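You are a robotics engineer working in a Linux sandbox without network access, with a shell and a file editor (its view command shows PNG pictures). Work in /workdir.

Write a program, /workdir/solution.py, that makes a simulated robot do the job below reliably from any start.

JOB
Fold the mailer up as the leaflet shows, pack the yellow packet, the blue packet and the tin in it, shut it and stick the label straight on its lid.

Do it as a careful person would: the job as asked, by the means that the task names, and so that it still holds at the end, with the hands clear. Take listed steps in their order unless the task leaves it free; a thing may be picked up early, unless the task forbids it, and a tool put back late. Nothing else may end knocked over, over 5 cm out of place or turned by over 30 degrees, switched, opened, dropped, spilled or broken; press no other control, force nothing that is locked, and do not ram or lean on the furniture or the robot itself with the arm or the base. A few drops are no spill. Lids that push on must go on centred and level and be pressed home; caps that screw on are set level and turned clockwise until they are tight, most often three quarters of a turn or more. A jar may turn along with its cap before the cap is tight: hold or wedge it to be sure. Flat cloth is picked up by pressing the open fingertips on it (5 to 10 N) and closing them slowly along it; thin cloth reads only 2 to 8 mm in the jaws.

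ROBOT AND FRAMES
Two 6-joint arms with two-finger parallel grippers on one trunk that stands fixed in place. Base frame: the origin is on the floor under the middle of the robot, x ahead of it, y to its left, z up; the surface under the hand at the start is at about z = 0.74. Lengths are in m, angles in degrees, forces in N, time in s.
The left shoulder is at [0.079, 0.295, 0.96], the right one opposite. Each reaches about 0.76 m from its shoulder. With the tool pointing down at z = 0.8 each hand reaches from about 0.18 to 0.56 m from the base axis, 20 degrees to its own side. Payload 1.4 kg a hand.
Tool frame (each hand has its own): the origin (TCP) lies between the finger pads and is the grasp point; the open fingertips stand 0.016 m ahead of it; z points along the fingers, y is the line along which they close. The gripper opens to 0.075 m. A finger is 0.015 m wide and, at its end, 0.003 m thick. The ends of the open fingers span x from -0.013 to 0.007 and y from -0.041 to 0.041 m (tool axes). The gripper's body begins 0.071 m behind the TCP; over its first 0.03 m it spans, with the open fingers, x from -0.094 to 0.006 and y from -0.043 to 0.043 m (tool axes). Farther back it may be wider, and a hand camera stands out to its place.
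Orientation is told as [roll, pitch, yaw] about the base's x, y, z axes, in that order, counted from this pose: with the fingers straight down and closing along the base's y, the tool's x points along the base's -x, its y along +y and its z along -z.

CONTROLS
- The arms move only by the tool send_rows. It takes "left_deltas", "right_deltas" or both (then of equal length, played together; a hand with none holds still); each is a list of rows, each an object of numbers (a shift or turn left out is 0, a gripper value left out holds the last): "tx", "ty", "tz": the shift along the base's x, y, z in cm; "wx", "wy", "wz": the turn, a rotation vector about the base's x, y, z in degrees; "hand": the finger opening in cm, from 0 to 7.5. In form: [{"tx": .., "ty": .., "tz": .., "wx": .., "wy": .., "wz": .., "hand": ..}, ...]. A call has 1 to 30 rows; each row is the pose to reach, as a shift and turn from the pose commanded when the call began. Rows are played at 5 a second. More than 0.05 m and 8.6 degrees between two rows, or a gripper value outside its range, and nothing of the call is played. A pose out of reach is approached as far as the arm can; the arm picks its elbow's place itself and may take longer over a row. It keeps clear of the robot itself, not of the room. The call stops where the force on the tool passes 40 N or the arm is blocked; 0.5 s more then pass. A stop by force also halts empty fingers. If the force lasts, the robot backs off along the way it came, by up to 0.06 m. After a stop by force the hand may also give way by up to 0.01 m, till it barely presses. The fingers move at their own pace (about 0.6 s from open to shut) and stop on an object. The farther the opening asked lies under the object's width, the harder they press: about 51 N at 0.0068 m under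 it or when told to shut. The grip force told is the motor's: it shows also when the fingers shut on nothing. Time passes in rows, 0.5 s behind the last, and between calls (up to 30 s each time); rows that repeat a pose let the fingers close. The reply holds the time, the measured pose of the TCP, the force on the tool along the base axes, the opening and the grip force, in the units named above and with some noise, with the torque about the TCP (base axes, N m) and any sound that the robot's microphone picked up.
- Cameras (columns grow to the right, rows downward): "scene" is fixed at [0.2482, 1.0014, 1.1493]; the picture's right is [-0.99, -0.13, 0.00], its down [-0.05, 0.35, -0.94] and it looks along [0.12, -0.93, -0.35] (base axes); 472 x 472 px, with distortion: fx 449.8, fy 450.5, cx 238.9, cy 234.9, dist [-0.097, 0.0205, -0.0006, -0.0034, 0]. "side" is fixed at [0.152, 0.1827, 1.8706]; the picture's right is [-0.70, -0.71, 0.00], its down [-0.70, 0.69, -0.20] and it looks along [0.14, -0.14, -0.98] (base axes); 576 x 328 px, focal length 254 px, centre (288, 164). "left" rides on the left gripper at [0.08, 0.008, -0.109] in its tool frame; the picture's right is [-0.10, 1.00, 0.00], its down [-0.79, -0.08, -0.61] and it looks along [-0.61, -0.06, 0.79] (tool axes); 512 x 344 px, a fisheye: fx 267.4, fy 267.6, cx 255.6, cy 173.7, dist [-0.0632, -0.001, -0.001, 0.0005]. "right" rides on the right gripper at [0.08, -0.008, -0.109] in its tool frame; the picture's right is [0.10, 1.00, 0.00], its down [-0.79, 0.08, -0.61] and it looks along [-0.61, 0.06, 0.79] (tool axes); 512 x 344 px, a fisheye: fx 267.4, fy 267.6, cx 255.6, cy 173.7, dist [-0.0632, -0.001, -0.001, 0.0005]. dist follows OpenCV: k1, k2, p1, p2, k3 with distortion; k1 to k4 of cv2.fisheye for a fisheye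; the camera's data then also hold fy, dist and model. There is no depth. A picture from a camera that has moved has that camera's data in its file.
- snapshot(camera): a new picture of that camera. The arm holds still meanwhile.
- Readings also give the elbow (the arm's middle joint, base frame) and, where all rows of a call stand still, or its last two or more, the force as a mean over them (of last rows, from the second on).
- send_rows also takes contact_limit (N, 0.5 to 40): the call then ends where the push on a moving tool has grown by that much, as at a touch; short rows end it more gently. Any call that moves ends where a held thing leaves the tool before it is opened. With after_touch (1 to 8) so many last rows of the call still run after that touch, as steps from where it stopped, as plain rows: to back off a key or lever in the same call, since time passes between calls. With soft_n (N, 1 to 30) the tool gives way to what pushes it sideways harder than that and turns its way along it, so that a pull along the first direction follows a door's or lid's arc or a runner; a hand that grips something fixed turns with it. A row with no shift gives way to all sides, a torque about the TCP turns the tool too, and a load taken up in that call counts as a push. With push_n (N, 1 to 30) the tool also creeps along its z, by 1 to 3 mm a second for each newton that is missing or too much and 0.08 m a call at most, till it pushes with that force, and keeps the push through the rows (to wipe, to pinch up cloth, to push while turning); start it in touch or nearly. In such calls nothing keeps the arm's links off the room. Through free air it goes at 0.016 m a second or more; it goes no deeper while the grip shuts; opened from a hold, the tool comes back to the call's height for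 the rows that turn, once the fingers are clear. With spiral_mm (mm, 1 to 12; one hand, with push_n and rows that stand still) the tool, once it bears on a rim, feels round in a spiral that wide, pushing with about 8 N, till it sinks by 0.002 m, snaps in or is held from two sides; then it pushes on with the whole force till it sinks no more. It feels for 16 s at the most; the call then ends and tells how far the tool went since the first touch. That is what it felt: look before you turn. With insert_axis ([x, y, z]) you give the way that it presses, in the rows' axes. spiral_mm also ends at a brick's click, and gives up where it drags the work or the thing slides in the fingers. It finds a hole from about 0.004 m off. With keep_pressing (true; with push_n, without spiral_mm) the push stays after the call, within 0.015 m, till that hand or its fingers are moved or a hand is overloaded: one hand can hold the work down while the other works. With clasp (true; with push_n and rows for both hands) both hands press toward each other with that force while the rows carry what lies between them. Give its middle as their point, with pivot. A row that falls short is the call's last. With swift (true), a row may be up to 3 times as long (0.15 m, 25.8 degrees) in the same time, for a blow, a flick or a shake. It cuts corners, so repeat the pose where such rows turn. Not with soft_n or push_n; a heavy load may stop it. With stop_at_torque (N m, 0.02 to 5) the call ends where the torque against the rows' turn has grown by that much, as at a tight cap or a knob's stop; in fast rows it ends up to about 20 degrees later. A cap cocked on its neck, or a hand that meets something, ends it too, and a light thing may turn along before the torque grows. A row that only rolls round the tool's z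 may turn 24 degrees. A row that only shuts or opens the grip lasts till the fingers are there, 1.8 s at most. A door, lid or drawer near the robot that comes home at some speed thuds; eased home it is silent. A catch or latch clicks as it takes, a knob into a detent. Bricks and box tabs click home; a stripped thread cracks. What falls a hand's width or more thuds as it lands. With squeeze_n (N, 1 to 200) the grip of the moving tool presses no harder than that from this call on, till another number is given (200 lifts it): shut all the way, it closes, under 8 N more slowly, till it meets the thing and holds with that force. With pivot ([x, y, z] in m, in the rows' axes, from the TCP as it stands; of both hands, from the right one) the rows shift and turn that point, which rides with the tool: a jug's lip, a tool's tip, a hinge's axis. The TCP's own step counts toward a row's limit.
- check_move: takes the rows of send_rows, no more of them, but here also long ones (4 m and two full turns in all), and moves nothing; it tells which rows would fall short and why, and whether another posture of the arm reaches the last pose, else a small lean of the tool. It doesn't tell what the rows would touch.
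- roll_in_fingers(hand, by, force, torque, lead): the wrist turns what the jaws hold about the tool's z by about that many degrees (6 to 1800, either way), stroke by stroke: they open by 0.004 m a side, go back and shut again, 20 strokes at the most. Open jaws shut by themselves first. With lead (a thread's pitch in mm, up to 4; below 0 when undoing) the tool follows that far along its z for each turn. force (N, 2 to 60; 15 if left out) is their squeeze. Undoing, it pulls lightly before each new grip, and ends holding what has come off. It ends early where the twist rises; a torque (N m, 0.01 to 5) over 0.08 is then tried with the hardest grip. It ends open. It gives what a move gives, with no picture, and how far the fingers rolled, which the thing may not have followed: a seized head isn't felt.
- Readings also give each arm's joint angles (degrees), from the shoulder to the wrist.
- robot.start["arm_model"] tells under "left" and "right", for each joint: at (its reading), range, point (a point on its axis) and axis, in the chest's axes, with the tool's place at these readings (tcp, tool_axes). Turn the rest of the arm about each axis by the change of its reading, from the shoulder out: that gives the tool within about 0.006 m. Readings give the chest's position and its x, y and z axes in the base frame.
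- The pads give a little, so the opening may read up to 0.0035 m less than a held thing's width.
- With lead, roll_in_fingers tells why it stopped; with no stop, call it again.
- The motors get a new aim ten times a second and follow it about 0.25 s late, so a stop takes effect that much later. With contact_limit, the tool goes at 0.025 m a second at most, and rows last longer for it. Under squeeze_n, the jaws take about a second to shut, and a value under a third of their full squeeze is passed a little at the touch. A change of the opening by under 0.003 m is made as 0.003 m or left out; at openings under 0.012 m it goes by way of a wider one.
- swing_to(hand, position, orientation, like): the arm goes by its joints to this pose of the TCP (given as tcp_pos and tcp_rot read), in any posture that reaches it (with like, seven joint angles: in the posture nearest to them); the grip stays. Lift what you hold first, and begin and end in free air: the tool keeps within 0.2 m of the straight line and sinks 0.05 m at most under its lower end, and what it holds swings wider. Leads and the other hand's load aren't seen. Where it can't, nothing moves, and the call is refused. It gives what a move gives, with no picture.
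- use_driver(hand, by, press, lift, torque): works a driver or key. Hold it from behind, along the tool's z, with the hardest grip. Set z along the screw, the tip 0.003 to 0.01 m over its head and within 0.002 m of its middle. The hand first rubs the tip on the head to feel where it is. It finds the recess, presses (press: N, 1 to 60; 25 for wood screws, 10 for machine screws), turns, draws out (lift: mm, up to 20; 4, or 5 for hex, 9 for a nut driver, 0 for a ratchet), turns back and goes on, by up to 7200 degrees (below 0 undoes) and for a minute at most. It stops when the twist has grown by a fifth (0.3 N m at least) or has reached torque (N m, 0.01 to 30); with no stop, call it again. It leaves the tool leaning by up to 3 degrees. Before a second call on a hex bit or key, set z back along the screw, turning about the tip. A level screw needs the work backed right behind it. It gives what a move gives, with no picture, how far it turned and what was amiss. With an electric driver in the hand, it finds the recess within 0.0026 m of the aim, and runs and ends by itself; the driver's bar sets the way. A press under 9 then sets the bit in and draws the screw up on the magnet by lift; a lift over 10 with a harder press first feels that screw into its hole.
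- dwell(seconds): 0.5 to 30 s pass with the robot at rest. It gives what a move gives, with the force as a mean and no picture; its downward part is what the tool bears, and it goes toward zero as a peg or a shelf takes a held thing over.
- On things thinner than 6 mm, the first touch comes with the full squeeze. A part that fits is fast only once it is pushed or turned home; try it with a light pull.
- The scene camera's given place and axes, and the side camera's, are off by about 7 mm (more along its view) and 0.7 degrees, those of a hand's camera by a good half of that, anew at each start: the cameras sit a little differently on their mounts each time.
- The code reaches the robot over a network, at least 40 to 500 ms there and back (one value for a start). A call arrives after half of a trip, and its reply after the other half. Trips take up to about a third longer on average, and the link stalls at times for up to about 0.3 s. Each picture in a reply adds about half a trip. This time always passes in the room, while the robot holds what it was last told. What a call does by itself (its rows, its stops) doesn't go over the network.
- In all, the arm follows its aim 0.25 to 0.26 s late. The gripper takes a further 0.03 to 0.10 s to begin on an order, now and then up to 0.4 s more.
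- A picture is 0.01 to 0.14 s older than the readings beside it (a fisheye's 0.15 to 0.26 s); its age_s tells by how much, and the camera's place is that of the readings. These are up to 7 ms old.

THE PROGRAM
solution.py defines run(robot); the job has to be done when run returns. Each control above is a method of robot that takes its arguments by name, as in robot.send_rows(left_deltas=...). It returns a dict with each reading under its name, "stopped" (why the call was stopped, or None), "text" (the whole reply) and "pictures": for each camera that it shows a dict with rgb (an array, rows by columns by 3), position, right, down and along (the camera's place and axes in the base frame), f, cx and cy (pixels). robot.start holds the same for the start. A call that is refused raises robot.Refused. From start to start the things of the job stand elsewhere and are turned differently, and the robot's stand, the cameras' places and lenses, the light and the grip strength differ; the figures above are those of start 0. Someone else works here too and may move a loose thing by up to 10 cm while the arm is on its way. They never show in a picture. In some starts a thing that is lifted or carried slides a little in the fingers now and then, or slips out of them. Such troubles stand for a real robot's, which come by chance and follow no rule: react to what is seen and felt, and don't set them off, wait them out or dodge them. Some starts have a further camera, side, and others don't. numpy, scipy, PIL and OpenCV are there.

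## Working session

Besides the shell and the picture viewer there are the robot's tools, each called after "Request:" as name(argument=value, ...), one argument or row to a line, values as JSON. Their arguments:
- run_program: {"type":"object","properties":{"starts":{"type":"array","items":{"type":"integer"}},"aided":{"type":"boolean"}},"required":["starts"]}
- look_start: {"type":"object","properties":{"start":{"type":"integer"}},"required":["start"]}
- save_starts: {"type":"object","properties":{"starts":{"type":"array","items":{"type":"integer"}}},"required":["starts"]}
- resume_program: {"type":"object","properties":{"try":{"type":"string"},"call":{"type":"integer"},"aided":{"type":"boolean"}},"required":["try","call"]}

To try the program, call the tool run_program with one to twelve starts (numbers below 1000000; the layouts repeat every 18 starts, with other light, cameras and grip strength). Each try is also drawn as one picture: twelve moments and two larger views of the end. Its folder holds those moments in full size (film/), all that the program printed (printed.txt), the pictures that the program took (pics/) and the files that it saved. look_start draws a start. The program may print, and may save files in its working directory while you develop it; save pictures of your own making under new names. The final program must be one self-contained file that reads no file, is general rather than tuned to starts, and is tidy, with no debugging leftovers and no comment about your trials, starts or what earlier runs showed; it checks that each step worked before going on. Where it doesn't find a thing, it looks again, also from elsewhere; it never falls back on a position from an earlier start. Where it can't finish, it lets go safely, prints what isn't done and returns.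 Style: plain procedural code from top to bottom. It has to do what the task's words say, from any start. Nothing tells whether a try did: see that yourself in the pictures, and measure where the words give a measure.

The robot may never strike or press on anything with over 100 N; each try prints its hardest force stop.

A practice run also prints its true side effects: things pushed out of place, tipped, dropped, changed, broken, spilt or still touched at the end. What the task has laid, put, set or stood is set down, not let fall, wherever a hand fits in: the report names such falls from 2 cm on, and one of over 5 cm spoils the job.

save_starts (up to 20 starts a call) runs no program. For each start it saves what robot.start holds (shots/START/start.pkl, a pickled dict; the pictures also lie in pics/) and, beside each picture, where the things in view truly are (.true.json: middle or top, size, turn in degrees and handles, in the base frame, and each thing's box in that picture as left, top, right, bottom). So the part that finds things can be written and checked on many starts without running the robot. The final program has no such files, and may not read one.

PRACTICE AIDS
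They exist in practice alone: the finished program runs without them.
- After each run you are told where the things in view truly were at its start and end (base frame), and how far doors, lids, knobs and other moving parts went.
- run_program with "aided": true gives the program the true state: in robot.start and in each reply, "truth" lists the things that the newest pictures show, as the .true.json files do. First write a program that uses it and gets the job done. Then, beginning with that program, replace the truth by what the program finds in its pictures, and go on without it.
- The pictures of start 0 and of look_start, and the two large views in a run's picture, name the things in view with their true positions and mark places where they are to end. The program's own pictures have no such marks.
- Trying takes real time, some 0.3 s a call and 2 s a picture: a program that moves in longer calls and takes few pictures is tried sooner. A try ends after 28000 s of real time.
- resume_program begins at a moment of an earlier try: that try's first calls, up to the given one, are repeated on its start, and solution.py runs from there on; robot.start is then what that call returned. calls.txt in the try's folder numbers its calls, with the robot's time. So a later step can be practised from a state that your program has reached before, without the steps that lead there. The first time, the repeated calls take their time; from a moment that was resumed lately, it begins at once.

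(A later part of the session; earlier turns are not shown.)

```bash
cd /workdir; cat src/d_fold.py
```

```text
# ---------------------------------------------------------------- fingertip work in the mailer's frame (mm)

TIP = np.array([0, 0, 16.0])


def at(point, R, tip=TIP):
    return S["box"] @ tool(point, R, tip)


def pushing(x, y, z):
    return S["box"][:3, :3] @ np.array([x, y, z], float)


def use_tip(hand, tip=TIP):
    S["tip"][hand] = np.array(tip) / 1000


def tip_place(hand):
    return apply(inv(S["box"]) @ true_pose(hand), S["tip"][hand]) * 1000


def travel(hand, T, grip=None, **options):
    return go(hand, joint_path(hand, S["aim"][hand], T), grip, **options)


def press(hand, x, y, R, load, z=4.0):
    """Set the shut fingertips down from above and press with the given force."""
    use_tip(hand)
    go(hand, at((x, y, z + 7), R), 0, step=0.02, rest=0)
    return go(hand, [at((x, y, z), R), (at((x, y, z), R), pushing(*load))], step=0.003)


def let_up(hand, height=20):
    T = S["aim"][hand]
    return go(hand, [T, shifted(T, UP * height / 1000)], step=0.02, rest=0)


def scoop(hand, x, y, heading, sg):
    """Get the rear finger under a flat edge: lift it by friction, then swing the fingertip's other corner under it."""
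    corner = np.array([-7, -20 * sg, 16.0])
    ahead = np.array([cosd(heading), sind(heading), 0])
    edge = np.array([x, y, 0.0])
    use_tip(hand, corner)

    def place(forward, z, yaw, tilt, swing, push=0, down=0):
        R = lean(heading + sg * yaw, tilt, 90 * sg) @ turn((0, 1, 0), -swing)
        return at(edge + ahead * forward + UP * z, R, corner), pushing(*(ahead * push - UP * down))

    for yaw, tilt, push in ((9, 16, 3.5), (6, 12, 4.2), (13, 20, 3.5), (9, 10, 3.2)):
        level = (yaw, tilt, -5 - yaw * tilt / 57)
        travel(hand, place(-6, 30, *level)[0], 40, rest=0)
        go(hand, place(-6, 8, *level), step=0.02, rest=0)
        go(hand, [place(-6, 0, *level), place(-6, 0, *level, down=1.5)], step=0.003)
        edge[2] = tip_place(hand)[2]
        go(hand, place(0, 0, *level, push, 1.5), step=0.003)
        edge += ahead * ((tip_place(hand) - edge) @ ahead)
        go(hand, [place(0, 0, *level, push), place(0, 12, *level, push)], step=0.006)
        go(hand, place(0, 12, yaw, tilt, 22, push), twist=4)
        sh(hand, "swung")  #DBG
        if (tip_place(hand) - edge) @ ahead < 5:
            go(hand, [place(0, 12, 0, 30, 22, push), place(4, 12, 0, 50, 22, 2), place(18, 14, 0, 50, 20)], step=0.006, rest=0)
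            return
        go(hand, [place(-8, 16, yaw, tilt, 0), place(-8, 30, yaw, tilt, 0)], rest=0)
    raise Failed("no finger got under the card")


def arc(hinge, out, radius, angles, R, tip=TIP, push=0.0):
    """Waypoints that take a fingertip round a level hinge, pressing the way it goes."""
    hinge, out = np.array(hinge, float), np.array([*out, 0.0])
    return [(at(hinge + radius * (out * cosd(a) + UP * sind(a)), R, tip), pushing(*(push * (UP * cosd(a) - out * sind(a)))))
            for a in angles]


def draw_back(hand, distance):
    """Along the tool's own axis."""
    T = S["aim"][hand]
    return go(hand, [T, shifted(T, -T[:3, 2] * distance / 1000)], rest=0)


def fold_front():
    x, hinge, out = -28, (-28, -54, 1.4), (0, -1)
    hold = lean(-70, 35, -90)
    travel("left", at((x, 150, 60), hold), 0, rest=0)
    press("left", x, 150, hold, (0, -1, -11))
    scoop("right", x, -126, 90, 1)
    R, pad = lean(90, 55, 90), (0, -20, 16)
    use_tip("right", pad)
    go("right", at((x, -105, 10), R, pad), step=0.006)
    let_up("left", 30)
    go("left", at((x, 5, 32), hold), rest=0)
    go("left", at((x, 5, 14), hold), step=0.008, rest=0)
    move({"left": [at((x, 5, 4), hold), (at((x, 5, 4), hold), pushing(0, -1.5, -12))],
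          "right": [(at((x, -105, 10), R, pad), pushing(0, 0.5, 2))]}, step=0.003, rest=0)
    sh("right", "held")  #DBG
    go("right", arc(hinge, out, 52, range(30, 91, 15), R, pad, 3), step=0.012)
    sh("right", "up")  #DBG
    go("right", arc(hinge, out, 52, [70, 50, 35], R, pad), step=0.02, rest=0)
    draw_back("right", 45)
    let_up("left", 12)
    press("left", x, 42, hold, (0, -1, -10))
    sync()  #DBG
    use_tip("right")
    x, hinge = -10, (-10, -54, 1.4)
    go("right", [at((x, -135, 18), R), at((x, -110, 15), R)], 0, step=0.015, rest=0)
    R = lean(90, 48, 90)
    go("right", arc(hinge, out, 52, [30, 50], R) + arc(hinge, out, 52, range(70, 151, 20), R, push=2.5), step=0.015, rest=0)
    go("right", (S["aim"]["right"], pushing(0, 1.5, -6.5)))
    sh("right", "over")  #DBG
    let_up("left", 90)
    sh("right", "done")  #DBG


def fold_back():
    x, hinge, out = 0, (0, 54, 1.4), (0, 1)
    travel("left", at((x, 304, 90), lean(-90, 20, -90)), 40, rest=0)
    scoop("left", x, 297.5, -90, -1)
    R, pad = lean(-77, 52, -90), (0, 20, 16)
    use_tip("left", pad)
    go("left", arc(hinge, out, 220, range(12, 113, 10), R, pad, 0.7), step=0.03)
    sh("left", "up")  #DBG
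    go("left", arc(hinge, out, 220, [97, 82, 67], R, pad) + arc(hinge, out, 275, [60], R, pad))
    sh("left", "off")  #DBG
    sync()  #DBG
    use_tip("left")
    R = lean(-80, 60, -90)
    go("left", [at((x, 270, 180), R), at((x, 240, 70), R), at((x, 170, 28), R)], 0, rest=0)
    go("left", at((x, 105, 26), R), step=0.02)
    sh("left", "behind")  #DBG
    pin = [(S["aim"]["right"], S["push"]["right"])]
    for a, push, y, z, tilt, load in ((55, 0, 0, 0, 0, 0), (75, 1, 0, 0, 0, 0), (95, 2.5, 0, 0, 0, 0), (110, 2.5, -13, 28, 58, (2, -4)), (125, 2.5, -16, 27, 62, (2, -3)),
                                  (132, 2.5, -45, 27, 62, (1.5, -1)), (140, 3, -58, 22, 64, (0.5, 0)), (146, 8, -63, 20, 64, (0, 0))):
        T = arc(hinge, out, 55, [a], lean(-80, np.interp(a, [50, 110], [60, 42]), -90))[0][0]
        dip = np.interp(a, [55, 140, 146], [-20, 68, 85])
        pin = [(at((-10, y, z), lean(90, tilt, 90)), pushing(0, *load))] if tilt else pin
        move({"left": [(T, pushing(0, -push * cosd(dip), -push * sind(dip)))], "right": pin}, step=0.012)
    sh("left", "over")  #DBG
    S["reply"] = S["robot"].dwell(seconds=10)
    sh("left", "over")  #DBG
    R = lean(-80, 45, -90)
    go("left", arc(hinge, out, 58, [140, 120, 100, 80, 60], R), step=0.015, rest=0)
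    draw_back("left", 60)
    draw_back("right", 40)
    sh("left", "done")  #DBG


def hold_front(hand):
    """Take the front wall by its faces, leaning away from the other side."""
    sg = SIDE[hand]
    grasp = at((45 * sg, -56, 52), lean(90 + 90 * sg, 38), (0, 0, 0))
    use_tip(hand)
    travel(hand, shifted(grasp, UP * 0.06 - grasp[:3, 2] * 0.02), 45, rest=0)
    go(hand, grasp, step=0.02)
    go(hand, grasp, 0)
    S["aim"][hand] = true_pose(hand)
    sh(hand, "grasp")  #DBG


def hold_lid(hand):
    """Take the lid by its upper corner and stand the back wall upright."""
    sg = SIDE[hand]

    def grasp(y, angle, back=0):
        R = turn((1, 0, 0), angle - 90) @ lean(90 + 90 * sg, 30, 180)
        return at(np.array([62 * sg, y, 158]) - R[:, 2] * back, R)

    use_tip(hand)
    travel(hand, grasp(88, 90, 80), OPEN, rest=0)
    go(hand, grasp(88, 88), step=0.02)
    go(hand, [(grasp(88, 88), np.zeros(3), w) for w in (60, 45, 30, 20, 10, 0)])
    sh(hand, "lid")  #DBG
    go(hand, [(grasp(88, 88), -3 * UP), (grasp(54, 91), -4 * UP)], step=0.01)
    sh(hand, "upright")  #DBG


def carry(hand, places, load=2):
    """Lead the held mailer through the given poses."""
    grasp = inv(S["box"]) @ S["aim"][hand]
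    path, before = [], S["box"]
    for place in places:
        path += [(between(before, place, s) @ grasp, -load * UP) for s in np.linspace(0, 1, int(gap(before, place)[1] / 15) + 2)[1:]]
        before = place
    S["box"] = before
    return go(hand, path, step=0.02, twist=5)


# For an ear at -20, 80 and 165 degrees: the tool's heading, tilt and roll, the fingertip's height and the opening.
EAR_PUSH = {-1: ((-34, -20, -3), (38, 51, 60), (85, 85, 85), (22, 30, 36), (0, 0, 0)),
            1: ((-12, -42, -52), (62, 57, 60), (65, 45, 0), (38, 53, 51), (0, 0, 24))}


def fold_ear(hand, end):
    """Turn an ear in, and on against its wall, so that it springs back no farther than square."""
    sg = SIDE[hand]
    use_tip(hand)

    def place(angle, push=0):
        heading, tilt, roll, z, opening = (np.interp(angle, (-20, 80, 165), row) for row in EAR_PUSH[end])
        along, across = np.array([sg * cosd(angle), -end * sind(angle), 0]), np.array([sg * sind(angle), end * cosd(angle), 0])
        point = np.array([87.3 * sg, 54 * end, z]) + 37 * along + 5 * across
        return at(point, lean(90 + sg * (90 + heading), tilt, roll * sg), (0, -sg * opening / 2, 16)), pushing(*(-push * across)), opening

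    start = place(-28)[0]
    travel(hand, shifted(start, pushing(0.055 * sg, 0, 0.04)), 0, rest=0)
    go(hand, [shifted(start, pushing(0.03 * sg, 0, 0)), start], step=0.02, rest=0)
    go(hand, [place(a, 1.5) for a in (0, 30, 60, 80, 110, 140, 160)], step=0.012, rest=8)
    sh(hand, "ear")  #DBG
    go(hand, [place(a) for a in (140, 110, 80)], step=0.012, rest=0)
    go(hand, shifted(place(80)[0], pushing(0.07 * sg, 0, 0.015)), rest=0)
    sh(hand, "ears")  #DBG


def astride(hand, tilt, back=0):
    """The jaws across the hand's own side wall, tilted toward the mailer's middle and toward its back."""
    return turn((1, 0, 0), back) @ lean(90 + 90 * SIDE[hand], tilt, 90 * SIDE[hand])


def seat_tabs(hand):
    """Lever the inner wall's foot over its slots, then press the wall home with the palm while the jaws let go."""
    sg, clicks = SIDE[hand], S["clicks"]
    use_tip(hand)
    go(hand, [(at((87.5 * sg, 17, 34), astride(hand, 0, 40)), np.zeros(3), 14.5)], step=0.012, twist=5, rest=0)
    levered = at((93 * sg, 17, 24), astride(hand, -11, 40))
    go(hand, levered, step=0.003, twist=3)
    sh(hand, "levered")  #DBG
    use_tip(hand, (6, 0, -66))
    go(hand, (levered, pushing(-1.5 * sg, 0, -20)), rest=3)
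    sh(hand, "hooked")  #DBG
    upright = at((87.5 * sg, 17, 25), astride(hand, 0, 40))
    go(hand, [(upright, pushing(-2.5 * sg, 0, -load), 24) for load in (20, 24)], twist=3, rest=4)
    sh(hand, "home")  #DBG
    go(hand, upright)
    use_tip(hand)
    return S["clicks"] - clicks


def fold_side(hand):
    sg, holder, y = SIDE[hand], OTHER[hand], -24

    def facing(tilt, back=0):
        return astride(hand, tilt, back)

    level, R = S["box"], facing(52)
    use_tip(hand)
    travel(hand, at((sg * 262, y, 60), R), 0, rest=0)
    pivot = pose(p=(-0.0907 * sg, 0, 0))
    carry(holder, [level @ pivot @ pose(turn((0, 1, 0), -10 * sg)) @ inv(pivot)])
    sh(holder, "tilted")  #DBG
    tilted, S["box"] = S["box"], level
    go(hand, [at((sg * 262, y, 16), R), at((sg * 225, y, 16), R)], step=0.02)
    S["box"] = tilted
    carry(holder, [level], 5)
    sh(hand, "under")  #DBG
    hinge, out = (sg * 90.7, y, 1.4), (sg, 0)
    go(hand, arc(hinge, out, 130, [20, 35], R, push=1), step=0.02)
    sh(hand, "raised")  #DBG
    go(hand, arc(hinge, out, 128, [50, 65], R, push=1) + arc(hinge, out, 126, [80, 94], facing(45, 10), push=1), step=0.02)
    sh(hand, "raised")  #DBG
    for angle, tilt, back, opening, radius in ((12, 42, 12, 75, 58), (35, 32, 15, 75, 58), (60, 22, 18, 75, 57), (90, 8, 20, 75, 56), (115, 2, 20, 68, 54), (140, 0, 20, 48, 50), (160, 0, 20, 30, 45), (176, 0, 24, 16, 40)):
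        tip = (0, sg * opening / 2, 16)
        point = (sg * (86 - radius * sind(angle) - 3 * (angle > 100)), y, 77 + radius * cosd(angle))
        go(hand, (at(point, facing(tilt, back), tip), pushing(-2 * sg * cosd(min(angle, 90)), 0, -2 * sind(angle)), opening), step=0.012, twist=5, rest=0)
        sh(hand, "roll %d" % angle)  #DBG
```

```bash
cd /workdir; cat src/e_lid.py src/dbg.py exp.py; cat tools/build.py tools/dry.py tools/tracer.py
```

```text
# ---------------------------------------------------------------- packing and shutting

GOOD = np.array([116.0, 46, 16])


def lean_lid():
    """Bend the lid back, out of the wrist's way, while the left hand holds its side wall."""
    use_tip("right")

    def place(angle, push=0):
        along, across = np.array([0, sind(angle), cosd(angle)]), np.array([0, cosd(angle), -sind(angle)])
        R = lean(135, np.interp(angle, (-12, 66), (70, 50)), 8)
        return at((45, 54, 74.5) + 75 * along - 4 * across, R), pushing(*(push * across))

    start = place(-25)[0]
    travel("right", shifted(start, pushing(0.05, -0.03, 0.01)), 0, rest=0)
    go("right", [start] + [place(a, 1.8) for a in (0, 20, 40, 64)], step=0.015)
    sh("right", "leant")  #DBG
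    go("right", [place(40), place(10), shifted(start, pushing(0.1, -0.03, 0.01))], step=0.025, rest=0)
    sh("right", "lean")  #DBG


def good_grasp(place, tilt):
    """The left tool astride a good that lies at this place, tilted along its length."""
    return place @ tool((0, 0, 3.5 + 6 * sind(tilt)), lean(0, tilt))


def pick_good(place, tilt):
    grasp = good_grasp(place, tilt)
    use_tip("left")
    glide("left", shifted(grasp, UP * 0.05), 66)
    go("left", [shifted(grasp, UP * 0.015), grasp], step=0.008)
    go("left", grasp, 0, squeeze_n=25)
    sh("left", "picked")  #DBG
    go("left", shifted(grasp, UP * 0.035), step=0.012)
    return abs(width("left") - 45) < 4


def pack_good(place, layer):
    options = [(tilt, place @ pose(turn(UP, flip))) for tilt in range(18, 46, 4) for flip in (0, 180)]
    tilt, place = next((t, p) for t, p in options if min(spare("left", shifted(good_grasp(p, t), UP * z)) for z in (0, 0.05)) > 10)
    assert pick_good(place, tilt)

    def held(x, z, y=0):
        return good_grasp(S["box"] @ pose(p=np.array([x, y, z]) / 1000), tilt)

    floor = 3 + layer * GOOD[2]
    glide("left", held(-270, 35))
    go("left", [held(-175, 35), held(-175, 92), held(0, 92)], rest=1)
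    go("left", held(0, floor + 10), step=0.015, rest=0)
    go("left", [held(0, floor), (held(0, floor), -3 * UP)], step=0.003)
    sh("left", "set")  #DBG
    go("left", held(0, floor), 54)
    go("left", [held(0, 92), held(-130, 92), held(-270, 70)], rest=0)
    sh("left", "packed")  #DBG


def hold_wing():
    """The left hand takes the upright lid by its faces, reaching over the flat wing."""
    def grasp(y, back=0):
        R = lean(0, 54, 180)
        return at(np.array([-66, y, np.interp(y, (54, 80), (126, 120))]) - R[:, 2] * back, R)

    use_tip("left")
    travel("left", grasp(78, 90), OPEN, rest=0)
    go("left", grasp(78), step=0.02)
    sh("left", "round")  #DBG
    go("left", [(grasp(y), np.zeros(3), w) for y, w in ((74, 60), (68, 45), (62, 30), (58, 18), (55, 10), (54, 0))], squeeze_n=200)
    sh("left", "gripped")  #DBG
    grasp = grasp(54)
    go("left", (grasp, -4 * UP))
    sh("left", "lid")  #DBG


def fold_tuck():
    use_tip("right")
    hold = S["aim"]["left"]

    def place(angle, push=0):
        heading, tilt = (np.interp(angle, (-12, 70, 140), row) for row in ((182, 186, 174), (62, 52, 46)))
        along, across = np.array([0, -sind(angle), cosd(angle)]), np.array([0, cosd(angle), sind(angle)])
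        hinge = (30, 54 - push * cosd(min(angle, 100)), 179)
        return at(hinge + 57 * along + 5 * across, lean(heading, tilt, -10)), pushing(*(-push * across))

    start = place(-20)[0]
    travel("right", shifted(start, pushing(0.075, -0.04, 0)), 0, rest=0)
    go("right", [shifted(start, pushing(0.065, 0, 0)), start], step=0.02, rest=0)
    push = 6.0
    for angle in (15, 35, 55, 75, 95, 117, 140):
        for _ in range(3):
            T, F = place(angle, push)
            move({"right": [(T, F)], "left": [(hold, pushing(0, 0.7 * push * cosd(angle), -3))]}, step=0.012)
            lag = (apply(T, TIP / 1000) - apply(true_pose("right"), TIP / 1000)) @ unit(F) * 1000
            sh("right", "tuck %d %.1f" % (angle, push))  #DBG
            push = np.clip(push + 0.2 * lag, 2, 7.5)
            if lag < 7:
                break
    move({"right": [place(a) for a in (115, 90, 60)] + [shifted(place(60)[0], pushing(0.13, 0, 0))], "left": [(hold, -4 * UP)]}, step=0.015, rest=0)
    sh("right", "tucked")  #DBG


def fold_wing(hand, give=0):
    """Turn a wing in, and on against the lid, which gives way by so many degrees meanwhile."""
    sg = SIDE[hand]
    use_tip(hand)

    def place(angle, push=0):
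        heading, tilt, roll, z = (np.interp(angle, (-18, 80, 162), row) for row in ((3, 2, -42), (54, 62, 75), (5, 41, 80), (136, 126, 136)))
        along, across = np.array([sg * cosd(angle), -sind(angle), 0]), np.array([sg * sind(angle), cosd(angle), 0])
        y = 54 + give * np.interp(angle, (-18, 20, 90, 162), (0.5, -0.3, 0, 1))
        return at((79.3 * sg, y, z) + 46 * along + 5 * across, lean(90 + sg * (90 + heading), tilt, roll * sg)), pushing(*(-push * across))

    start = place(-22)[0]
    go(hand, [shifted(start, pushing(0.055 * sg, -0.04, 0.005)), shifted(start, pushing(0.045 * sg, 0, 0.005)), start], 0, step=0.025, rest=0)
    go(hand, [place(a, 1.8) for a in (0, 25, 50, 80, 110, 140, 164)], step=0.012, rest=8)
    sh(hand, "wing")  #DBG
    go(hand, [place(a) for a in (140, 110, 78)], step=0.012, rest=0)
    go(hand, shifted(place(78)[0], pushing(0.06 * sg, 0, 0)), rest=0)
    sh(hand, "winged")  #DBG


def nod_lid():
    """The left hand bends the lid forward so that it stays upright."""
    hold = inv(S["box"]) @ S["aim"]["left"]
    nod = folded({"back": 90, "lid": 24})["lid"] @ inv(folded({"back": 90})["lid"])
    go("left", [(S["box"] @ between(np.eye(4), nod, 0.5) @ hold, -4 * UP), (S["box"] @ nod @ hold, -4 * UP), (S["box"] @ hold, -4 * UP)], twist=4)


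def shut_lid():
    """Pinch the tuck flap toward the lid, lead its edge in behind the front wall, and push the lid home."""
    hand = "left"
    use_tip(hand)

    def on_lid(angle, distance):
        return np.array([-10, 54 - distance * sind(angle) + 1.5 * cosd(angle), 74.5 + distance * cosd(angle) + 1.5 * sind(angle)])

    def place(angle, tilt, opening, load=1.0, lift=0):
        R = turn((1, 0, 0), tilt) @ lean(0, np.interp(angle, (0, 40), (34, 22)))
        along, across = np.array([0, -sind(angle), cosd(angle)]), np.array([0, cosd(angle), sind(angle)])
        return at(on_lid(angle, 75) + UP * lift, R, (0, opening / 2, 16)), pushing(*(-load * (1.5 * across + 2 * along))), opening

    above = place(-15, 6, 68, 0, 72)[0]
    go(hand, [shifted(above, pushing(-0.12, 0, 0)), above], 68, rest=0)
    go(hand, place(-15, 3, 68, 0, 45), step=0.02, rest=0)
    go(hand, place(-12, 0, 66, 0.3), step=0.01)
    sh(hand, "over")  #DBG
    for angle, tilt, opening in ((5, 0, 52), (22, 0, 45), (40, 19, 44), (52, 30, 44), (65, 38, 44), (66, 24, 44), (68, 8, 44)):
        go(hand, place(angle, tilt, opening), step=0.01, twist=4)
        sh(hand, "shut %d" % angle)  #DBG
    go(hand, [place(68 + i, 8, 44 + 3 * i) for i in range(1, 7)])
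    sh(hand, "shut 74")  #DBG
    for angle in (82, 91):
        T = place(angle, 6, 62)[0]
        go(hand, (T, -3.5 * UP), step=0.005)
        sh(hand, "shut %d" % angle)  #DBG
    go(hand, (T, -8 * UP), rest=5)
    sh(hand, "pressed")  #DBG
    go(hand, [T, shifted(T, UP * 0.06)], step=0.006)
    sh(hand, "shut")  #DBG


import pickle
np.set_printoptions(precision=4, suppress=True, linewidth=200)
MUTE=[]
def angles(t=None):
    t=t or S['reply'].get('truth') or []
    m=[x for x in t if x['name']=='mailer']
    return ' '.join(f"{''.join(w[0] for w in x['name'].split()[1:]) if x['name']!='mailer lid' else 'lid'}={x['now']:.0f}" for x in t if abs(x.get('now',0))>2.5 and not any(k in x['name'] for k in MUTE))+(" |%.0f %.0f %.0f %.0f t%.0f"%(*np.array(m[0]['centre'])*1000,m[0]['yaw'],m[0]['tilt']) if m else '')
def sh(h,tag=''):
    pt=S['tip'][h]*1000
    f=lambda T:apply(inv(S['box'])@T,np.array(pt)/1000)*1000
    j=lambda v,n=0:','.join('%.*f'%(n,x) for x in v)
    print(tag,h[0],'t%.0f'%S['reply']['clock'],j(f(true_pose(h))),'e',j(f(true_pose(h))-f(S['aim'][h])),'F',j(force(h)@S['box'][:3,:3]),'w%.1f'%width(h),angles())
def dump():
    print('STATE',repr({k:{h:np.round(S[k][h],6).tolist() for h in HANDS} for k in ('offset','mount','slack','sent','aim')}|{'box':np.round(S['box'],6).tolist()}))
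import base64, zlib
class Counter:
    def __init__(s,r,n=0): s.r=r; s.n=n; s.start=r.start; s.Refused=r.Refused
    def __getattr__(s,k):
        f=getattr(s.r,k)
        def g(**kw):
            s.n+=1; o=f(**kw)
            for l in o.get('text','').splitlines():
                if l and not l.startswith(('left_','right_','clock','chest','truth','right joints','left joints','picture','scene','left:','right:')): print('!!',l[:170])
            if 'truth' in o: S['truth']=o['truth']
            return o
        return g
def checkpoint(name):
    st={k:v for k,v in S.items() if k not in ('robot',)}; st['calls']=S['robot'].n
    st['reply']={k:v for k,v in S['reply'].items() if k!='pictures'}
    pickle.dump(st,open(f'ck_{name}.pkl','wb')); print('CK',name,S['robot'].n)
def restore(robot):
    S.clear(); S.update(pickle.loads(zlib.decompress(base64.b64decode(CKPT)))); S['robot']=Counter(robot,S['calls'])
    S.setdefault('clicks',0); S.setdefault('grip',{h:float(np.clip(round(width(h)),0,75)) for h in HANDS}); S.setdefault('push',{h:np.zeros(3) for h in HANDS}); S.setdefault('tip',{h:np.array([0,0,.016]) for h in HANDS})

def FB(*f): return S['box'][:3,:3]@np.array(f,float)
def tip(h): return apply(inv(S['box'])@true_pose(h),S['tip'][h])*1000
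def tbox():
    m=[x for x in S['truth'] if x['name']=='mailer']
    return on_table(*m[0]['centre'][:2],m[0]['yaw']) if m else None
def sync():
    if 'tcorr' not in S: S['tcorr']=S['box']@inv(tbox())
    if tbox() is not None: S['box']=S['tcorr']@tbox()
def ang(n): return [x['now'] for x in S['truth'] if x['name']=='mailer '+n]
def fest(h):
    """force at the tip from the joints' deflection, box frame"""
    q=ik(h,read_pose(h))[0]; qc=ik(h,S['sent'][h])[0]; J=jacobian(h,q,apply(read_pose(h),S['tip'][h]))[:,:3]
    w=1/(LAG*STIFFNESS); return np.linalg.lstsq(J*w[:,None],(qc-q)*STIFFNESS*w,rcond=None)[0]@S['box'][:3,:3]
def both(paths,grips=None,**o): return move({h:joint_path(h,S['aim'][h],T) for h,T in paths.items()},grips,**o)
def A(): return angles().split('|')[0]
def cen(n):
    r=[x['centre'] for x in S['truth'] if x['name']=='mailer '+n]
    return np.array(r[0]) if r else np.full(3,np.nan)
def guard(mm=25):
    m=[x for x in S['truth'] if x['name']=='mailer']; b=S['box']; sync()
    if m and (m[0]['tilt']>6 or gap(b,S['box'])[0]>mm/1000): raise Failed('box moved')
def lab():
    t=[x for x in S['truth'] if x['name']=='label']; return ' '.join(f"{np.round(apply(inv(tbox()),x['centre'])*1000) if tbox() is not None else x['centre']} yaw {x['yaw']} tilt {x['tilt']} {x['foot_top_z']}" for x in t)
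def run(robot):
    restore(robot); robot=S['robot']; MUTE.extend(['mailer'])
    def tip(y,z,beta,w=0,down=0,side=0):
        R=turn((1,0,0),-beta)@turn(UP,-5)@axes((0,1,0),(1,0,0)); s=np.sign(R[1,1])
        return (at((12,y,75+z),R,(0,s*side*w/2,16)),-down*UP,w)
    def show(tag):
        look('left'); look('right'); sh('right',tag); print('   ',lab())
    go('left',shifted(S['aim']['left'],UP*.12),rest=0); glide('left',at((-165,0,150),lean(0,40)))
    b=60; F=72; y0=46.5
    glide('right',tip(y0-F*cosd(b),F*sind(b)+15,b)[0]); show('above'); checkpoint('above')
    go('right',tip(y0-F*cosd(b),F*sind(b)-1,b),step=.004); show('touch')
    go('right',[tip(y0-r*cosd(a),r*sind(a),b) for a,r in ((50,71),(40,70.5),(30,70))],step=.005); show('half')
    go('right',[tip(y0-r*cosd(a),r*sind(a),b) for a,r in ((20,69.5),(8,69))],step=.005); show('laid'); checkpoint('laid')
    go('right',[tip(-22,9,b+w,w,0,-1) for w in (6,12,18,24,30)],step=.005); show('open')
    go('right',[tip(8,0,95,30,0,1),tip(8,0,95,30,4,1)],step=.004); show('press')
    go('right',[tip(8,0,95,w,4,1) for w in range(33,76,3)]); show('wide')
    go('right',[tip(8,0,95,75,0,1),tip(8,40,90,75,0,1)],step=.006); show('lifted'); checkpoint('lifted')
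#!/usr/bin/env python3
"""build.py [ckpt.pkl] : src/[a-z]_*.py + dbg + exp.py -> solution.py"""
import sys,glob,base64,zlib,pickle
s=''.join(open(f).read() for f in sorted(glob.glob('/workdir/src/?_*.py')))+open('/workdir/src/dbg.py').read()
if len(sys.argv)>1:
    b=open(sys.argv[1],'rb').read(); s+=f'\nCKPT={base64.b64encode(zlib.compress(b))!r}\n'; print('resume at call',pickle.loads(b)['calls'])
s+='\n'+open('/workdir/exp.py').read()
open('/workdir/solution.py','w').write(s); compile(s,'solution.py','exec')
#!/usr/bin/env python3
"""dry.py : run solution.py (with embedded checkpoint) on a fake ideal robot; reports joint limits only"""
import sys,io,contextlib,os
os.chdir('/workdir/tmp')
g={}; exec(open('/workdir/solution.py').read(),g); S=g['S']; np=g['np']
class Fake:
    start={}; Refused=Exception
    def reply(s):
        r=dict(S['reply']); r['stopped']=None; r.setdefault('clock',0); r['left_grip_width']=.045; r['text']=''; [r.setdefault(h+k,v) for h in g['HANDS'] for k,v in (('_ft_force',[0,0,0]),('_grip_width',0))]; S.setdefault('truth',[]); r={k:v for k,v in r.items() if 'out of reach' not in k}
        for h in g['HANDS']:
            q=g['ik'](h,S['aim'][h])[0]-S['offset'][h]; T=g['fk'](h,q)
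            r[h+'_tcp_pos']=T[:3,3]; r[h+'_tcp_rot']=g['Rotation'].from_matrix(T[:3,:3]@np.diag([-1.,1,-1])).as_euler('xyz',degrees=True)
        return r
    def send_rows(s,**k):
        for h in g['HANDS']:
            if h+'_deltas' in k and 'hand' in k[h+'_deltas'][-1]: W[h]=k[h+'_deltas'][-1]['hand']*10
            low[h]=min(low[h],g['spare'](h,S['aim'][h]))
        return s.reply()
    def dwell(s,**k): return s.reply()
    def snapshot(s,**k): return {}
W={h:1000*0.04 for h in g['HANDS']}
low={h:99 for h in g['HANDS']}
g['look']=lambda n:None; g['sync']=lambda:None; g['guard']=lambda *a:None; g['checkpoint']=lambda n:None
o=io.StringIO()
try:
    with contextlib.redirect_stdout(o): g['run'](Fake())
finally:
    L=o.getvalue().splitlines(); lim=[l for l in L if 'limit' in l]
    if len(sys.argv)>1: print('\n'.join(l for l in L if 'limit' not in l))
    print('limits:',len(lim),lim[:2],lim[-1:],{h:round(v) for h,v in low.items()})
"""trace.py: run solution.py on the ideal robot, recording all true waypoints; check(angles_fn) gives clearances"""
import sys,io,contextlib,os
sys.path.insert(0,'/workdir/tools')
import design as D
import numpy as np
def record(patch=None):
    os.chdir('/workdir/tmp'); g={}; exec(open('/workdir/solution.py').read(),g); S=g['S']; log=[]; tag=['start']
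    class Fake:
        start={}; Refused=Exception
        def reply(s):
            r=dict(S['reply']); r['stopped']=None; r['text']=''; r={k:v for k,v in r.items() if 'out of reach' not in k}
            for h in g['HANDS']:
                T=g['fk'](h,g['ik'](h,S['aim'][h])[0]-S['offset'][h])
                r[h+'_tcp_pos']=T[:3,3]; r[h+'_tcp_rot']=g['Rotation'].from_matrix(T[:3,:3]@np.diag([-1.,1,-1])).as_euler('xyz',degrees=True)
                r[h+'_grip_width']=.045
            return r
        def send_rows(s,**k): return s.reply()
        def dwell(s,**k): return s.reply()
        def snapshot(s,**k): return {}
    g['look']=lambda n:None; g['sync']=lambda:None; g['guard']=lambda *a:None; g['checkpoint']=lambda n:None
    g['sh']=lambda h,t='':log.append(t)
    move=g['move']
    def move2(paths,grips=None,**o):
        S['grip'].update(grips or {}); cur={h:(S['aim'][h],S['grip'][h]) for h in g['HANDS']}
        for i in range(max(map(len,paths.values()))):
            nxt=dict(cur)
            for h,p in paths.items():
                e=p[min(i,len(p)-1)]; e=e if isinstance(e,tuple) else (e,0); nxt[h]=(e[0],e[2] if len(e)>2 else cur[h][1])
            n=int(max(max(g['gap'](cur[h][0],nxt[h][0])[0]/.02,g['gap'](cur[h][0],nxt[h][0])[1]/8) for h in cur))+1
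            for s in np.arange(1,n+1)/n: log.append((S['box'].copy(),{h:(g['between'](cur[h][0],nxt[h][0],s),cur[h][1]+(nxt[h][1]-cur[h][1])*s) for h in cur}))
            cur=nxt
        return move(paths,None,**o)
    g['move']=move2
    if patch: patch(g)
    with contextlib.redirect_stdout(io.StringIO()): g['run'](Fake())
    seg=[];cur=[]
    for e in log:
        if isinstance(e,str): seg.append((e,cur)); cur=[]
        else: cur.append(e)
    return [s for s in seg+[('end',cur)] if s[1]]
def show(fn,patch=None):
    """fn(tag)->(angles,touch)"""
    for tag,st in record(patch):
        a,t=fn(tag); print('%-10s'%tag,end=' '); D.report([(b,a,h,t) for b,h in st])
```

```bash
cd /workdir; cat tools/design.py tools/geo.py tmp/d10.py; tail -45 runs/059_start5/solution.py | cut -c1-220
```

```text
"""offline clearance model. from design import *"""
import glob,sys,numpy as np
exec(''.join(open(f).read() for f in sorted(glob.glob('/workdir/src/?_*.py'))))
from scipy.spatial import ConvexHull
np.set_printoptions(precision=1,suppress=True,linewidth=200)
S.update(offset={h:np.zeros(6) for h in HANDS})
LEV=[(16,-7,2),(0,-20,5),(-15,-33,9),(-35,-50,17),(-55,-90,22),(-62,-90,22)]  # z, xmin, thickness
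def _hull(V):
    V=np.array(V,float); H=ConvexHull(V); E=np.unique(np.round(H.equations,6),axis=0)
    pts=[]
    for tri in H.simplices:
        a,b,c=V[tri]; n=int(max(np.linalg.norm(b-a),np.linalg.norm(c-a),np.linalg.norm(c-b))/14)+1
        pts+=[a+(b-a)*i/n+(c-a)*j/n for i in range(n+1) for j in range(n+1-i)]
    pts=np.array(pts); _,i=np.unique(np.round(pts/9),axis=0,return_index=True)
    return V,E,np.r_[V,pts[i]]
def _box(x,y,z): return [(a,b,c) for a in x for b in y for c in z]
FING={s:[_hull([(x,s*y,z) for z,x0,t in pr for x in (x0,6) for y in (0,t)]) for pr in (LEV[0:3],LEV[2:4],LEV[3:6])] for s in (1,-1)}
BODY=[_hull(_box((-94,6),(-43,43),(-62,-90))),_hull([(-44+30*np.cos(a),30*np.sin(a),z) for a in np.arange(8)*np.pi/4 for z in (-88,-190)]),
      _hull(_box((-20,70),(-14,14),(-110,-126))),_hull(_box((66,100),(-24,24),(-100,-132)))]
def parts(w): return [(V,E,P,np.array([0,s*w/2,0])) for s in (1,-1) for V,E,P in FING[s]]+[(V,E,P,np.zeros(3)) for V,E,P in BODY]
def sdf(T,w,P,skip=0):
    """mm distance of base points P (m) from gripper at T, opening w mm; skip=1 leaves out the last 31 mm of the fingers, 2 the last 51"""
    Q=(P-T[:3,3])@T[:3,:3]*1000; d=np.full(len(Q),999.)
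    for i,(V,E,_,o) in enumerate(parts(w)):
        if i<6 and i%3<skip: continue
        d=np.minimum(d,((Q-o)@E[:,:3].T+E[:,3]).max(1))
    return d
_pc={}
def gpoints(T,w,verts=False):
    k=(round(w),verts)
    if k not in _pc: _pc[k]=np.vstack([(V if verts else P)+o for V,E,P,o in parts(w)])/1000
    return apply(T,_pc[k])
def links(h,T):
    p,w,_=chain(h,ik(h,T)[0]); return [(p[0],p[1],.042),(p[1],p[2],.038),(p[2],p[3],.038),(p[3]+.05*w,p[3]+.066*w,.038)]
def capd(L,P):
    d=np.full(len(P),999.)
    for a,b,r in L:
        t=np.clip((P-a)@(b-a)/((b-a)@(b-a)),0,1); d=np.minimum(d,(np.linalg.norm(P-a-t[:,None]*(b-a),axis=1)-r)*1000)
    return d
def _samples(poly):
    poly=np.array(poly,np.float32); P=[*poly]+[a+(b-a)*s for a,b in zip(poly,np.roll(poly,-1,0)) for s in np.arange(0,1,5/np.linalg.norm(b-a))]
    lo,hi=poly.min(0),poly.max(0)
    P+=[(x,y) for x in np.arange(lo[0]+6,hi[0],12) for y in np.arange(lo[1]+6,hi[1],12) if cv2.pointPolygonTest(poly,(float(x),float(y)),False)>0]
    return np.c_[np.array(P)/1000,np.full(len(P),CARD/2)]
SAMP={n:_samples(p[3]) for n,p in PANELS.items()}
def check(box,angles,hands,touch={},extra=None):
    """hands: {h:(T,w mm)}; touch: {h:{panel: skip level}} -> dict of clearances (mm) and joint margins (deg)"""
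    F=folded(angles); out={}
    PP={n:apply(box@F[n],SAMP[n]) for n in PANELS}; allp=np.vstack(list(PP.values())); idx=np.cumsum([0]+[len(v) for v in PP.values()])
    L={h:links(h,T) for h,(T,w) in hands.items()}
    for h,(T,w) in hands.items():
        d=np.minimum(sdf(T,w,allp),capd(L[h][1:],allp))-1.35; best=(999,'')
        for i,n in enumerate(PP):
            m=d[idx[i]:idx[i+1]].min(); k=touch.get(h,{}).get(n,0)
            if k==.5:
                sel=((PP[n]-T[:3,3])@T[:3,2])<0.003; m=sdf(T,w,PP[n][sel]).min()-1.35+7 if sel.any() else 99
            elif k: m=99 if k>2 else sdf(T,w,PP[n],k).min()-1.35+(4 if k==1 else 0)
            if m<best[0]: best=(m,n)
        out[h[0]+' card']=best
        V=gpoints(T,w,True); far=((V-T[:3,3])@T[:3,2])<-0.03
        out[h[0]+' table']=(min((V[far,2].min()-TABLE)*1000,min((min(a[2],b[2])-r-TABLE)*1000 for a,b,r in L[h][1:])),'')
        P=np.vstack([V]+[[b] for a,b,r in L[h][1:]]); r=np.r_[np.zeros(len(V)),.04,.04,.04]
        e=np.c_[P[:,0]-.145,abs(P[:,1])-.45,abs(P[:,2]-.865)-.03]; out[h[0]+' plate']=((np.linalg.norm(np.maximum(e,0),axis=1)+np.minimum(e.max(1),0)-r).min()*1000,'')
        q,m=ik(h,T); out[h[0]+' joint']=(m,'q%d'%(np.minimum(q-LIMITS[:,0],LIMITS[:,1]-q).argmin()+1) if q[2]+BEND-.3>np.radians(m)+1e-6 else 'far')
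        if extra is not None: out[h[0]+' extra']=(min(sdf(T,w,extra).min(),capd(L[h][1:],extra).min()),'')
    if len(hands)==2:
        (a,(Ta,wa)),(b,(Tb,wb))=hands.items(); Pa,Pb=gpoints(Ta,wa),gpoints(Tb,wb)
        C=np.vstack([np.linspace(p,q,8) for p,q,r in L[b]])
        out['hands']=(min(sdf(Ta,wa,Pb).min(),capd(L[a],Pb).min(),capd(L[b],Pa).min(),capd(L[a],C).min()-40),'')
    return out
WANT={'card':10,'table':12,'plate':42,'joint':14,'hands':55,'extra':20}
def worst(states):
    W={}
    for i,s in enumerate(states):
        for k,(v,n) in check(*s).items():
            if k not in W or v<W[k][0]: W[k]=(v,n,i)
    return W
def cost(states,want=WANT):
    c=0
    for s in states:
        for k,(v,n) in check(*s).items():
            w=want[k.split()[-1]]; c+=max(0,1-v/w)**2+0.01*np.exp(-np.clip(v/w,0,9))
    return c
def report(states): print('  '.join(f'{k}={v:.0f}{"("+n+")" if n else ""}@{i}' for k,(v,n,i) in worst(states).items() if v<60))
def optimise(f,x0,sig,iters=30,pop=24,seed=0,extra=lambda x:0,want=WANT):
    rng=np.random.default_rng(seed); m=np.array(x0,float); C=np.diag(np.array(sig,float)**2); best=(cost(f(m),want)+extra(m),m)
    for _ in range(iters):
        X=rng.multivariate_normal(m,C,pop); c=np.array([cost(f(x),want)+extra(x) for x in X]); o=c.argsort()[:pop//4]
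        if c[o[0]]<best[0]: best=(c[o[0]],X[o[0]])
        D=X[o]-m; C=.75*C+.25*D.T@D/len(D); m=X[o].mean(0)
    print('cost %.2f'%best[0],np.round(best[1]).astype(int).tolist()); report(f(best[1])); return best[1]
def draw(states,name='/workdir/tmp/a.png',eye=(1,0.0,0.75),size=330,k=520,cols=4):
    ims=[]; R=axes(-np.array(eye,float),cross(-np.array(eye,float),UP)*1.0)
    for box,angles,hands,*_ in states:
        F=folded(angles); c=box[:3,3]+[0,0,.08]; polys=[]
        for n,p in PANELS.items(): polys.append((apply(box@F[n],np.c_[np.array(p[3])/1000,np.zeros(len(p[3]))]),(190,160,250),0))
        for h,(T,w) in hands.items():
            for V,E,P,o in parts(w): polys.append((apply(T,(V+o)/1000),(200,120,60) if h=='left' else (60,170,60),1))
            for a,b,r in links(h,T)[1:]: polys.append((np.vstack([p+r*np.array([np.cos(t)*R[:,0]+np.sin(t)*R[:,1] for t in np.arange(8)*np.pi/4]) for p in (a,b)]),(210,210,210),1))
        im=np.full((size,size,3),255,np.uint8)
        for P,col,hull in sorted(polys,key=lambda p:-(p[0].mean(0)@R[:,2])+(0 if p[0][:,2].max()>TABLE+.005 else -9)):
            px=(((P-c)@R)[:,:2]*k+size/2).astype(np.int32); px=cv2.convexHull(px) if hull else px
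            cv2.fillPoly(im,[px],col); cv2.polylines(im,[px],True,(0,0,0))
        ims.append(im)
    ims+=[ims[0]*0]*(-len(ims)%cols); cv2.imwrite(name,np.vstack([np.hstack(ims[i:i+cols]) for i in range(0,len(ims),cols)]))
LAB={0:(0.346,-0.384,-119),2:(0.405,-0.336,-126),5:(0.266,-0.317,-97),9:(0.372,-0.199,-118),10:(0.268,-0.288,-102),11:(.467,-.322,-115),13:(0.399,-0.279,-112),15:(.566,-.298,-123),16:(0.425,-0.234,-127),17:(.532,-.321,-107)}
def feeder(s):
    T=on_table(*LAB[s]); return apply(T,np.array([(x,y,.077) for x in np.linspace(-.06,.06,7) for y in np.linspace(-.021,.097,7)]+[(x,-.045,.077) for x in (-.03,0,.03)]+[(-.06,y,z) for y in np.linspace(-.021,.097,7) for z in (.01,.04)]))
FEED=np.vstack([feeder(s) for s in (9,10,13,15,16)])
def spatula(heading,psi,phi,sigma,sgn):
    fwd=np.array([cosd(heading),sind(heading),0]); R=axes(-UP,sgn*cross(fwd,-UP))
    return turn(UP,sgn*psi)@R@turn((1,0,0),-sgn*phi)@turn((0,1,0),-sigma)
def grasp(angles,panel,x,y,heading,roll): return folded(angles)[panel]@tool((x,y,1.35),lean(heading,90,roll),(0,0,0))

def astride(hand,tilt,back=0): return turn((1,0,0),back)@lean(90+90*SIDE[hand],tilt,90*SIDE[hand])
SHELL={'front':89,'back':89.5}|{h+' '+k:90 for h in HANDS for k in('front ear','back ear','outer','top','inner')}
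import numpy as np, cv2, json, pickle, glob
from scipy.spatial.transform import Rotation as Rot
def load_pic(path):
    c=json.load(open(path[:-4]+'.json')); c={k:(np.array(v) if isinstance(v,list) else v) for k,v in c.items()}
    c['rgb']=cv2.imread(path)[:,:,::-1].copy(); return c
def cam_pose(c):
    R=np.stack([c['right'],c['down'],c['along']],1); U,_,V=np.linalg.svd(R); return U@V,np.array(c['position'],float)
def proj_cam(c,P):
    x,y,z=P[...,0],P[...,1],P[...,2]; fx=c['f']; fy=c.get('fy',fx); m=c.get('model')
    if m=='fisheye':
        r=np.hypot(x,y)+1e-12; t=np.arctan2(r,z); k=c['dist']; t2=t*t
        s=t*(1+t2*(k[0]+t2*(k[1]+t2*(k[2]+t2*k[3]))))/r; u,v=x*s,y*s
    else:
        z=np.maximum(z,1e-6); u,v=x/z,y/z
        if m=='radial':
            k1,k2,p1,p2,k3=c['dist']; r2=u*u+v*v; s=1+r2*(k1+r2*(k2+r2*k3))
            u,v=u*s+2*p1*u*v+p2*(r2+2*u*u),v*s+p1*(r2+2*v*v)+2*p2*u*v
    return np.stack([fx*u+c['cx'],fy*v+c['cy']],-1)
def project(c,P,pose=None):
    R,p=pose if pose is not None else cam_pose(c)
    return proj_cam(c,(np.asarray(P)-p)@R)
def Rz(d): return Rot.from_euler('z',d,degrees=True).as_matrix()
def truth(s):
    th={}
    for f in glob.glob(f'/workdir/shots/{s}/pics/*.true.json'):
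        for x in json.load(open(f))['things']:
            n=x['name']
            if n=='packet' and n in th and th[n]['centre']!=x['centre']: n='packet2'
            th[n]=x
    return th
import sys; sys.path.insert(0,'/workdir/tools')
from design import *
L={0:(0.346,-0.384,-119),1:(0.472,-0.419,-124),2:(0.405,-0.336,-126),3:(0.467,-0.389,-78),4:(0.454,-0.413,-76),5:(0.266,-0.317,-97),6:(0.513,-0.341,-91),7:(0.261,-0.335,-97),8:(0.315,-0.349,-78),9:(0.372,-0.199,-118),10:(0.268,-0.288,-102),11:(0.467,-0.322,-115),12:(0.418,-0.37,-119),13:(0.399,-0.279,-112),14:(0.442,-0.36,-119),15:(0.566,-0.298,-123),16:(0.425,-0.234,-127),17:(0.532,-0.321,-107)}
FD=np.array([(x,-.021,z) for x in np.linspace(-.06,.06,13) for z in np.linspace(-.07,-.002,8)]+[(x,y,-.003) for x in np.linspace(-.06,.06,13) for y in np.linspace(-.021,.097,9)]+[(x,y,z) for x in(-.06,.06) for y in np.linspace(-.021,.097,7) for z in(-.03,-.06)])
def lgrasp(beta,gamma,sg,y=-33):
    R=turn((1,0,0),-beta)@turn(UP,gamma)@axes((0,1,0),(sg,0,0))
    return tool((0,y,0),R)
def clear(h,T,w,P):
    V=gpoints(T,w,True); Ls=links(h,T); Q=np.vstack([V]+[np.linspace(a,b,4) for a,b,r in Ls[1:]]); r=np.r_[np.zeros(len(V)),[.04]*12]
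    e=np.c_[Q[:,0]-.145,abs(Q[:,1])-.45,abs(Q[:,2]-.865)-.03]
    return ik(h,T)[1],((np.linalg.norm(np.maximum(e,0),axis=1)+np.minimum(e.max(1),0)-r).min()*1000),((Q[:,2]-r).min()-TABLE)*1000,min(sdf(T,w,P).min(),capd(Ls[1:],P).min())
if __name__=='__main__':
  for s,l in L.items():
    lab=shifted(on_table(*l),UP*.075); P=apply(lab,FD); line=f'{s:2d} {l} '
    for h in HANDS:
        for beta in range(0,91,10):
            ok=[]
            for gamma in range(-90,91,15):
                for sg in (1,-1):
                    T=lab@lgrasp(beta,gamma,sg)
                    if ik(h,T)[1]<8: continue
                    j,p,t,f=clear(h,T,24,P)
                    if p>28 and t>12 and f>1: ok.append(f'{gamma}{"+" if sg>0 else "-"}')
            if ok: line+=f' | {h[0]} b{beta}: '+' '.join(ok); break
    print(line)
    S.setdefault('clicks',0); S.setdefault('grip',{h:float(np.clip(round(width(h)),0,75)) for h in HANDS}); S.setdefault('push',{h:np.zeros(3) for h in HANDS}); S.setdefault('tip',{h:np.array([0,0,.016]) for h in HANDS})

def FB(*f): return S['box'][:3,:3]@np.array(f,float)
def tip(h): return apply(inv(S['box'])@true_pose(h),S['tip'][h])*1000
def tbox():
    m=[x for x in S['truth'] if x['name']=='mailer']
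    return on_table(*m[0]['centre'][:2],m[0]['yaw']) if m else None
def sync():
    if 'tcorr' not in S: S['tcorr']=S['box']@inv(tbox())
    if tbox() is not None: S['box']=S['tcorr']@tbox()
def ang(n): return [x['now'] for x in S['truth'] if x['name']=='mailer '+n]
def fest(h):
    """force at the tip from the joints' deflection, box frame"""
    q=ik(h,read_pose(h))[0]; qc=ik(h,S['sent'][h])[0]; J=jacobian(h,q,apply(read_pose(h),S['tip'][h]))[:,:3]
    w=1/(LAG*STIFFNESS); return np.linalg.lstsq(J*w[:,None],(qc-q)*STIFFNESS*w,rcond=None)[0]@S['box'][:3,:3]
def both(paths,grips=None,**o): return move({h:joint_path(h,S['aim'][h],T) for h,T in paths.items()},grips,**o)
def A(): return angles().split('|')[0]
def cen(n):
    r=[x['centre'] for x in S['truth'] if x['name']=='mailer '+n]
    return np.array(r[0]) if r else np.full(3,np.nan)
def guard(mm=25):
    m=[x for x in S['truth'] if x['name']=='mailer']; b=S['box']; sync()
    if m and (m[0]['tilt']>6 or gap(b,S['box'])[0]>mm/1000): raise Failed('box moved')

CKPT=b'eJytWAtYFNUe57GAIfnKS+TjtpoVpSz7YGGh8GxxcxKSBBXpKuKyDM7qsrvuzvKwNMgHkmPW51SadvNdFqiRGpoya6VXfGYZj8Jbhg9UBLS8SVreM+fMLPtwge7XfHzs2Znf+f9//8fvnDNbInkzd6gfuuazkUyQlbQYi1l+GGKjzRYLmcumMhKaLKLZzIBAPz+90ayfkyCNi1fI5KFGM

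def lab():
    t=[x for x in S['truth'] if x['name']=='label']; return ' '.join(f"{x['centre']} {x['size']} yaw {x['yaw']} tilt {x['tilt']} {x['foot_top_z']}" for x in t)
def run(robot):
    restore(robot); robot=S['robot']; MUTE.extend(['mailer']); box=S['box']
    L=S['tcorr']@shifted(on_table(.266,-.317,-97),UP*.075)
    V=np.array([[-0.8364, 0.545, -0.0588, 0.315], [0.4492, 0.62, -0.6433, -0.1362], [-0.3141, -0.5645, -0.7634, 0.7944], [0.0, 0.0, 0.0, 1.0]]); V=pose(axes(V[:3,2],V[:3,0]),V[:3,3]+[0,0,.01])
    R=turn((1,0,0),-76)@turn(UP,-5)@axes((0,1,0),(1,0,0)); s=-np.sign(R[1,1])
    def near(y,z,w): return (L@tool((0,y,z),R,(0,s*w/2,16)),np.zeros(3),w)
    def show(tag):
        look('left'); look('right'); S['box']=L; S['tip']['right']=np.array([0,s*width('right')/2,16])/1000; sh('right',tag); print('   ',lab()); S['box']=box; use_tip('right')
    go('right',shifted(S['aim']['right'],UP*.05),rest=0)
    glide('right',near(-50,45,70)[0],70); glide('left',shifted(V,UP*.1),75); go('left',V); show('above'); checkpoint('above')
    go('right',[near(-50,5,70),near(-50,-9,70)],step=.008); show('down')
    go('right',[near(-42,-5,64)],step=.002); show('touch')
    go('right',[near(-36,5,50)],step=.003); show('lift')
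    go('right',[near(-29,10,34),near(-28,10,20)],step=.002); show('up')
    go('right',[near(-28,10,w) for w in (15,10,5,0)],rest=4); show('pinch'); checkpoint('pinch')
    go('right',[near(-20,40,0)],step=.005); show('peel')
    go('right',[near(10,70,0),near(30,110,0)],step=.008); show('off'); checkpoint('off')
```

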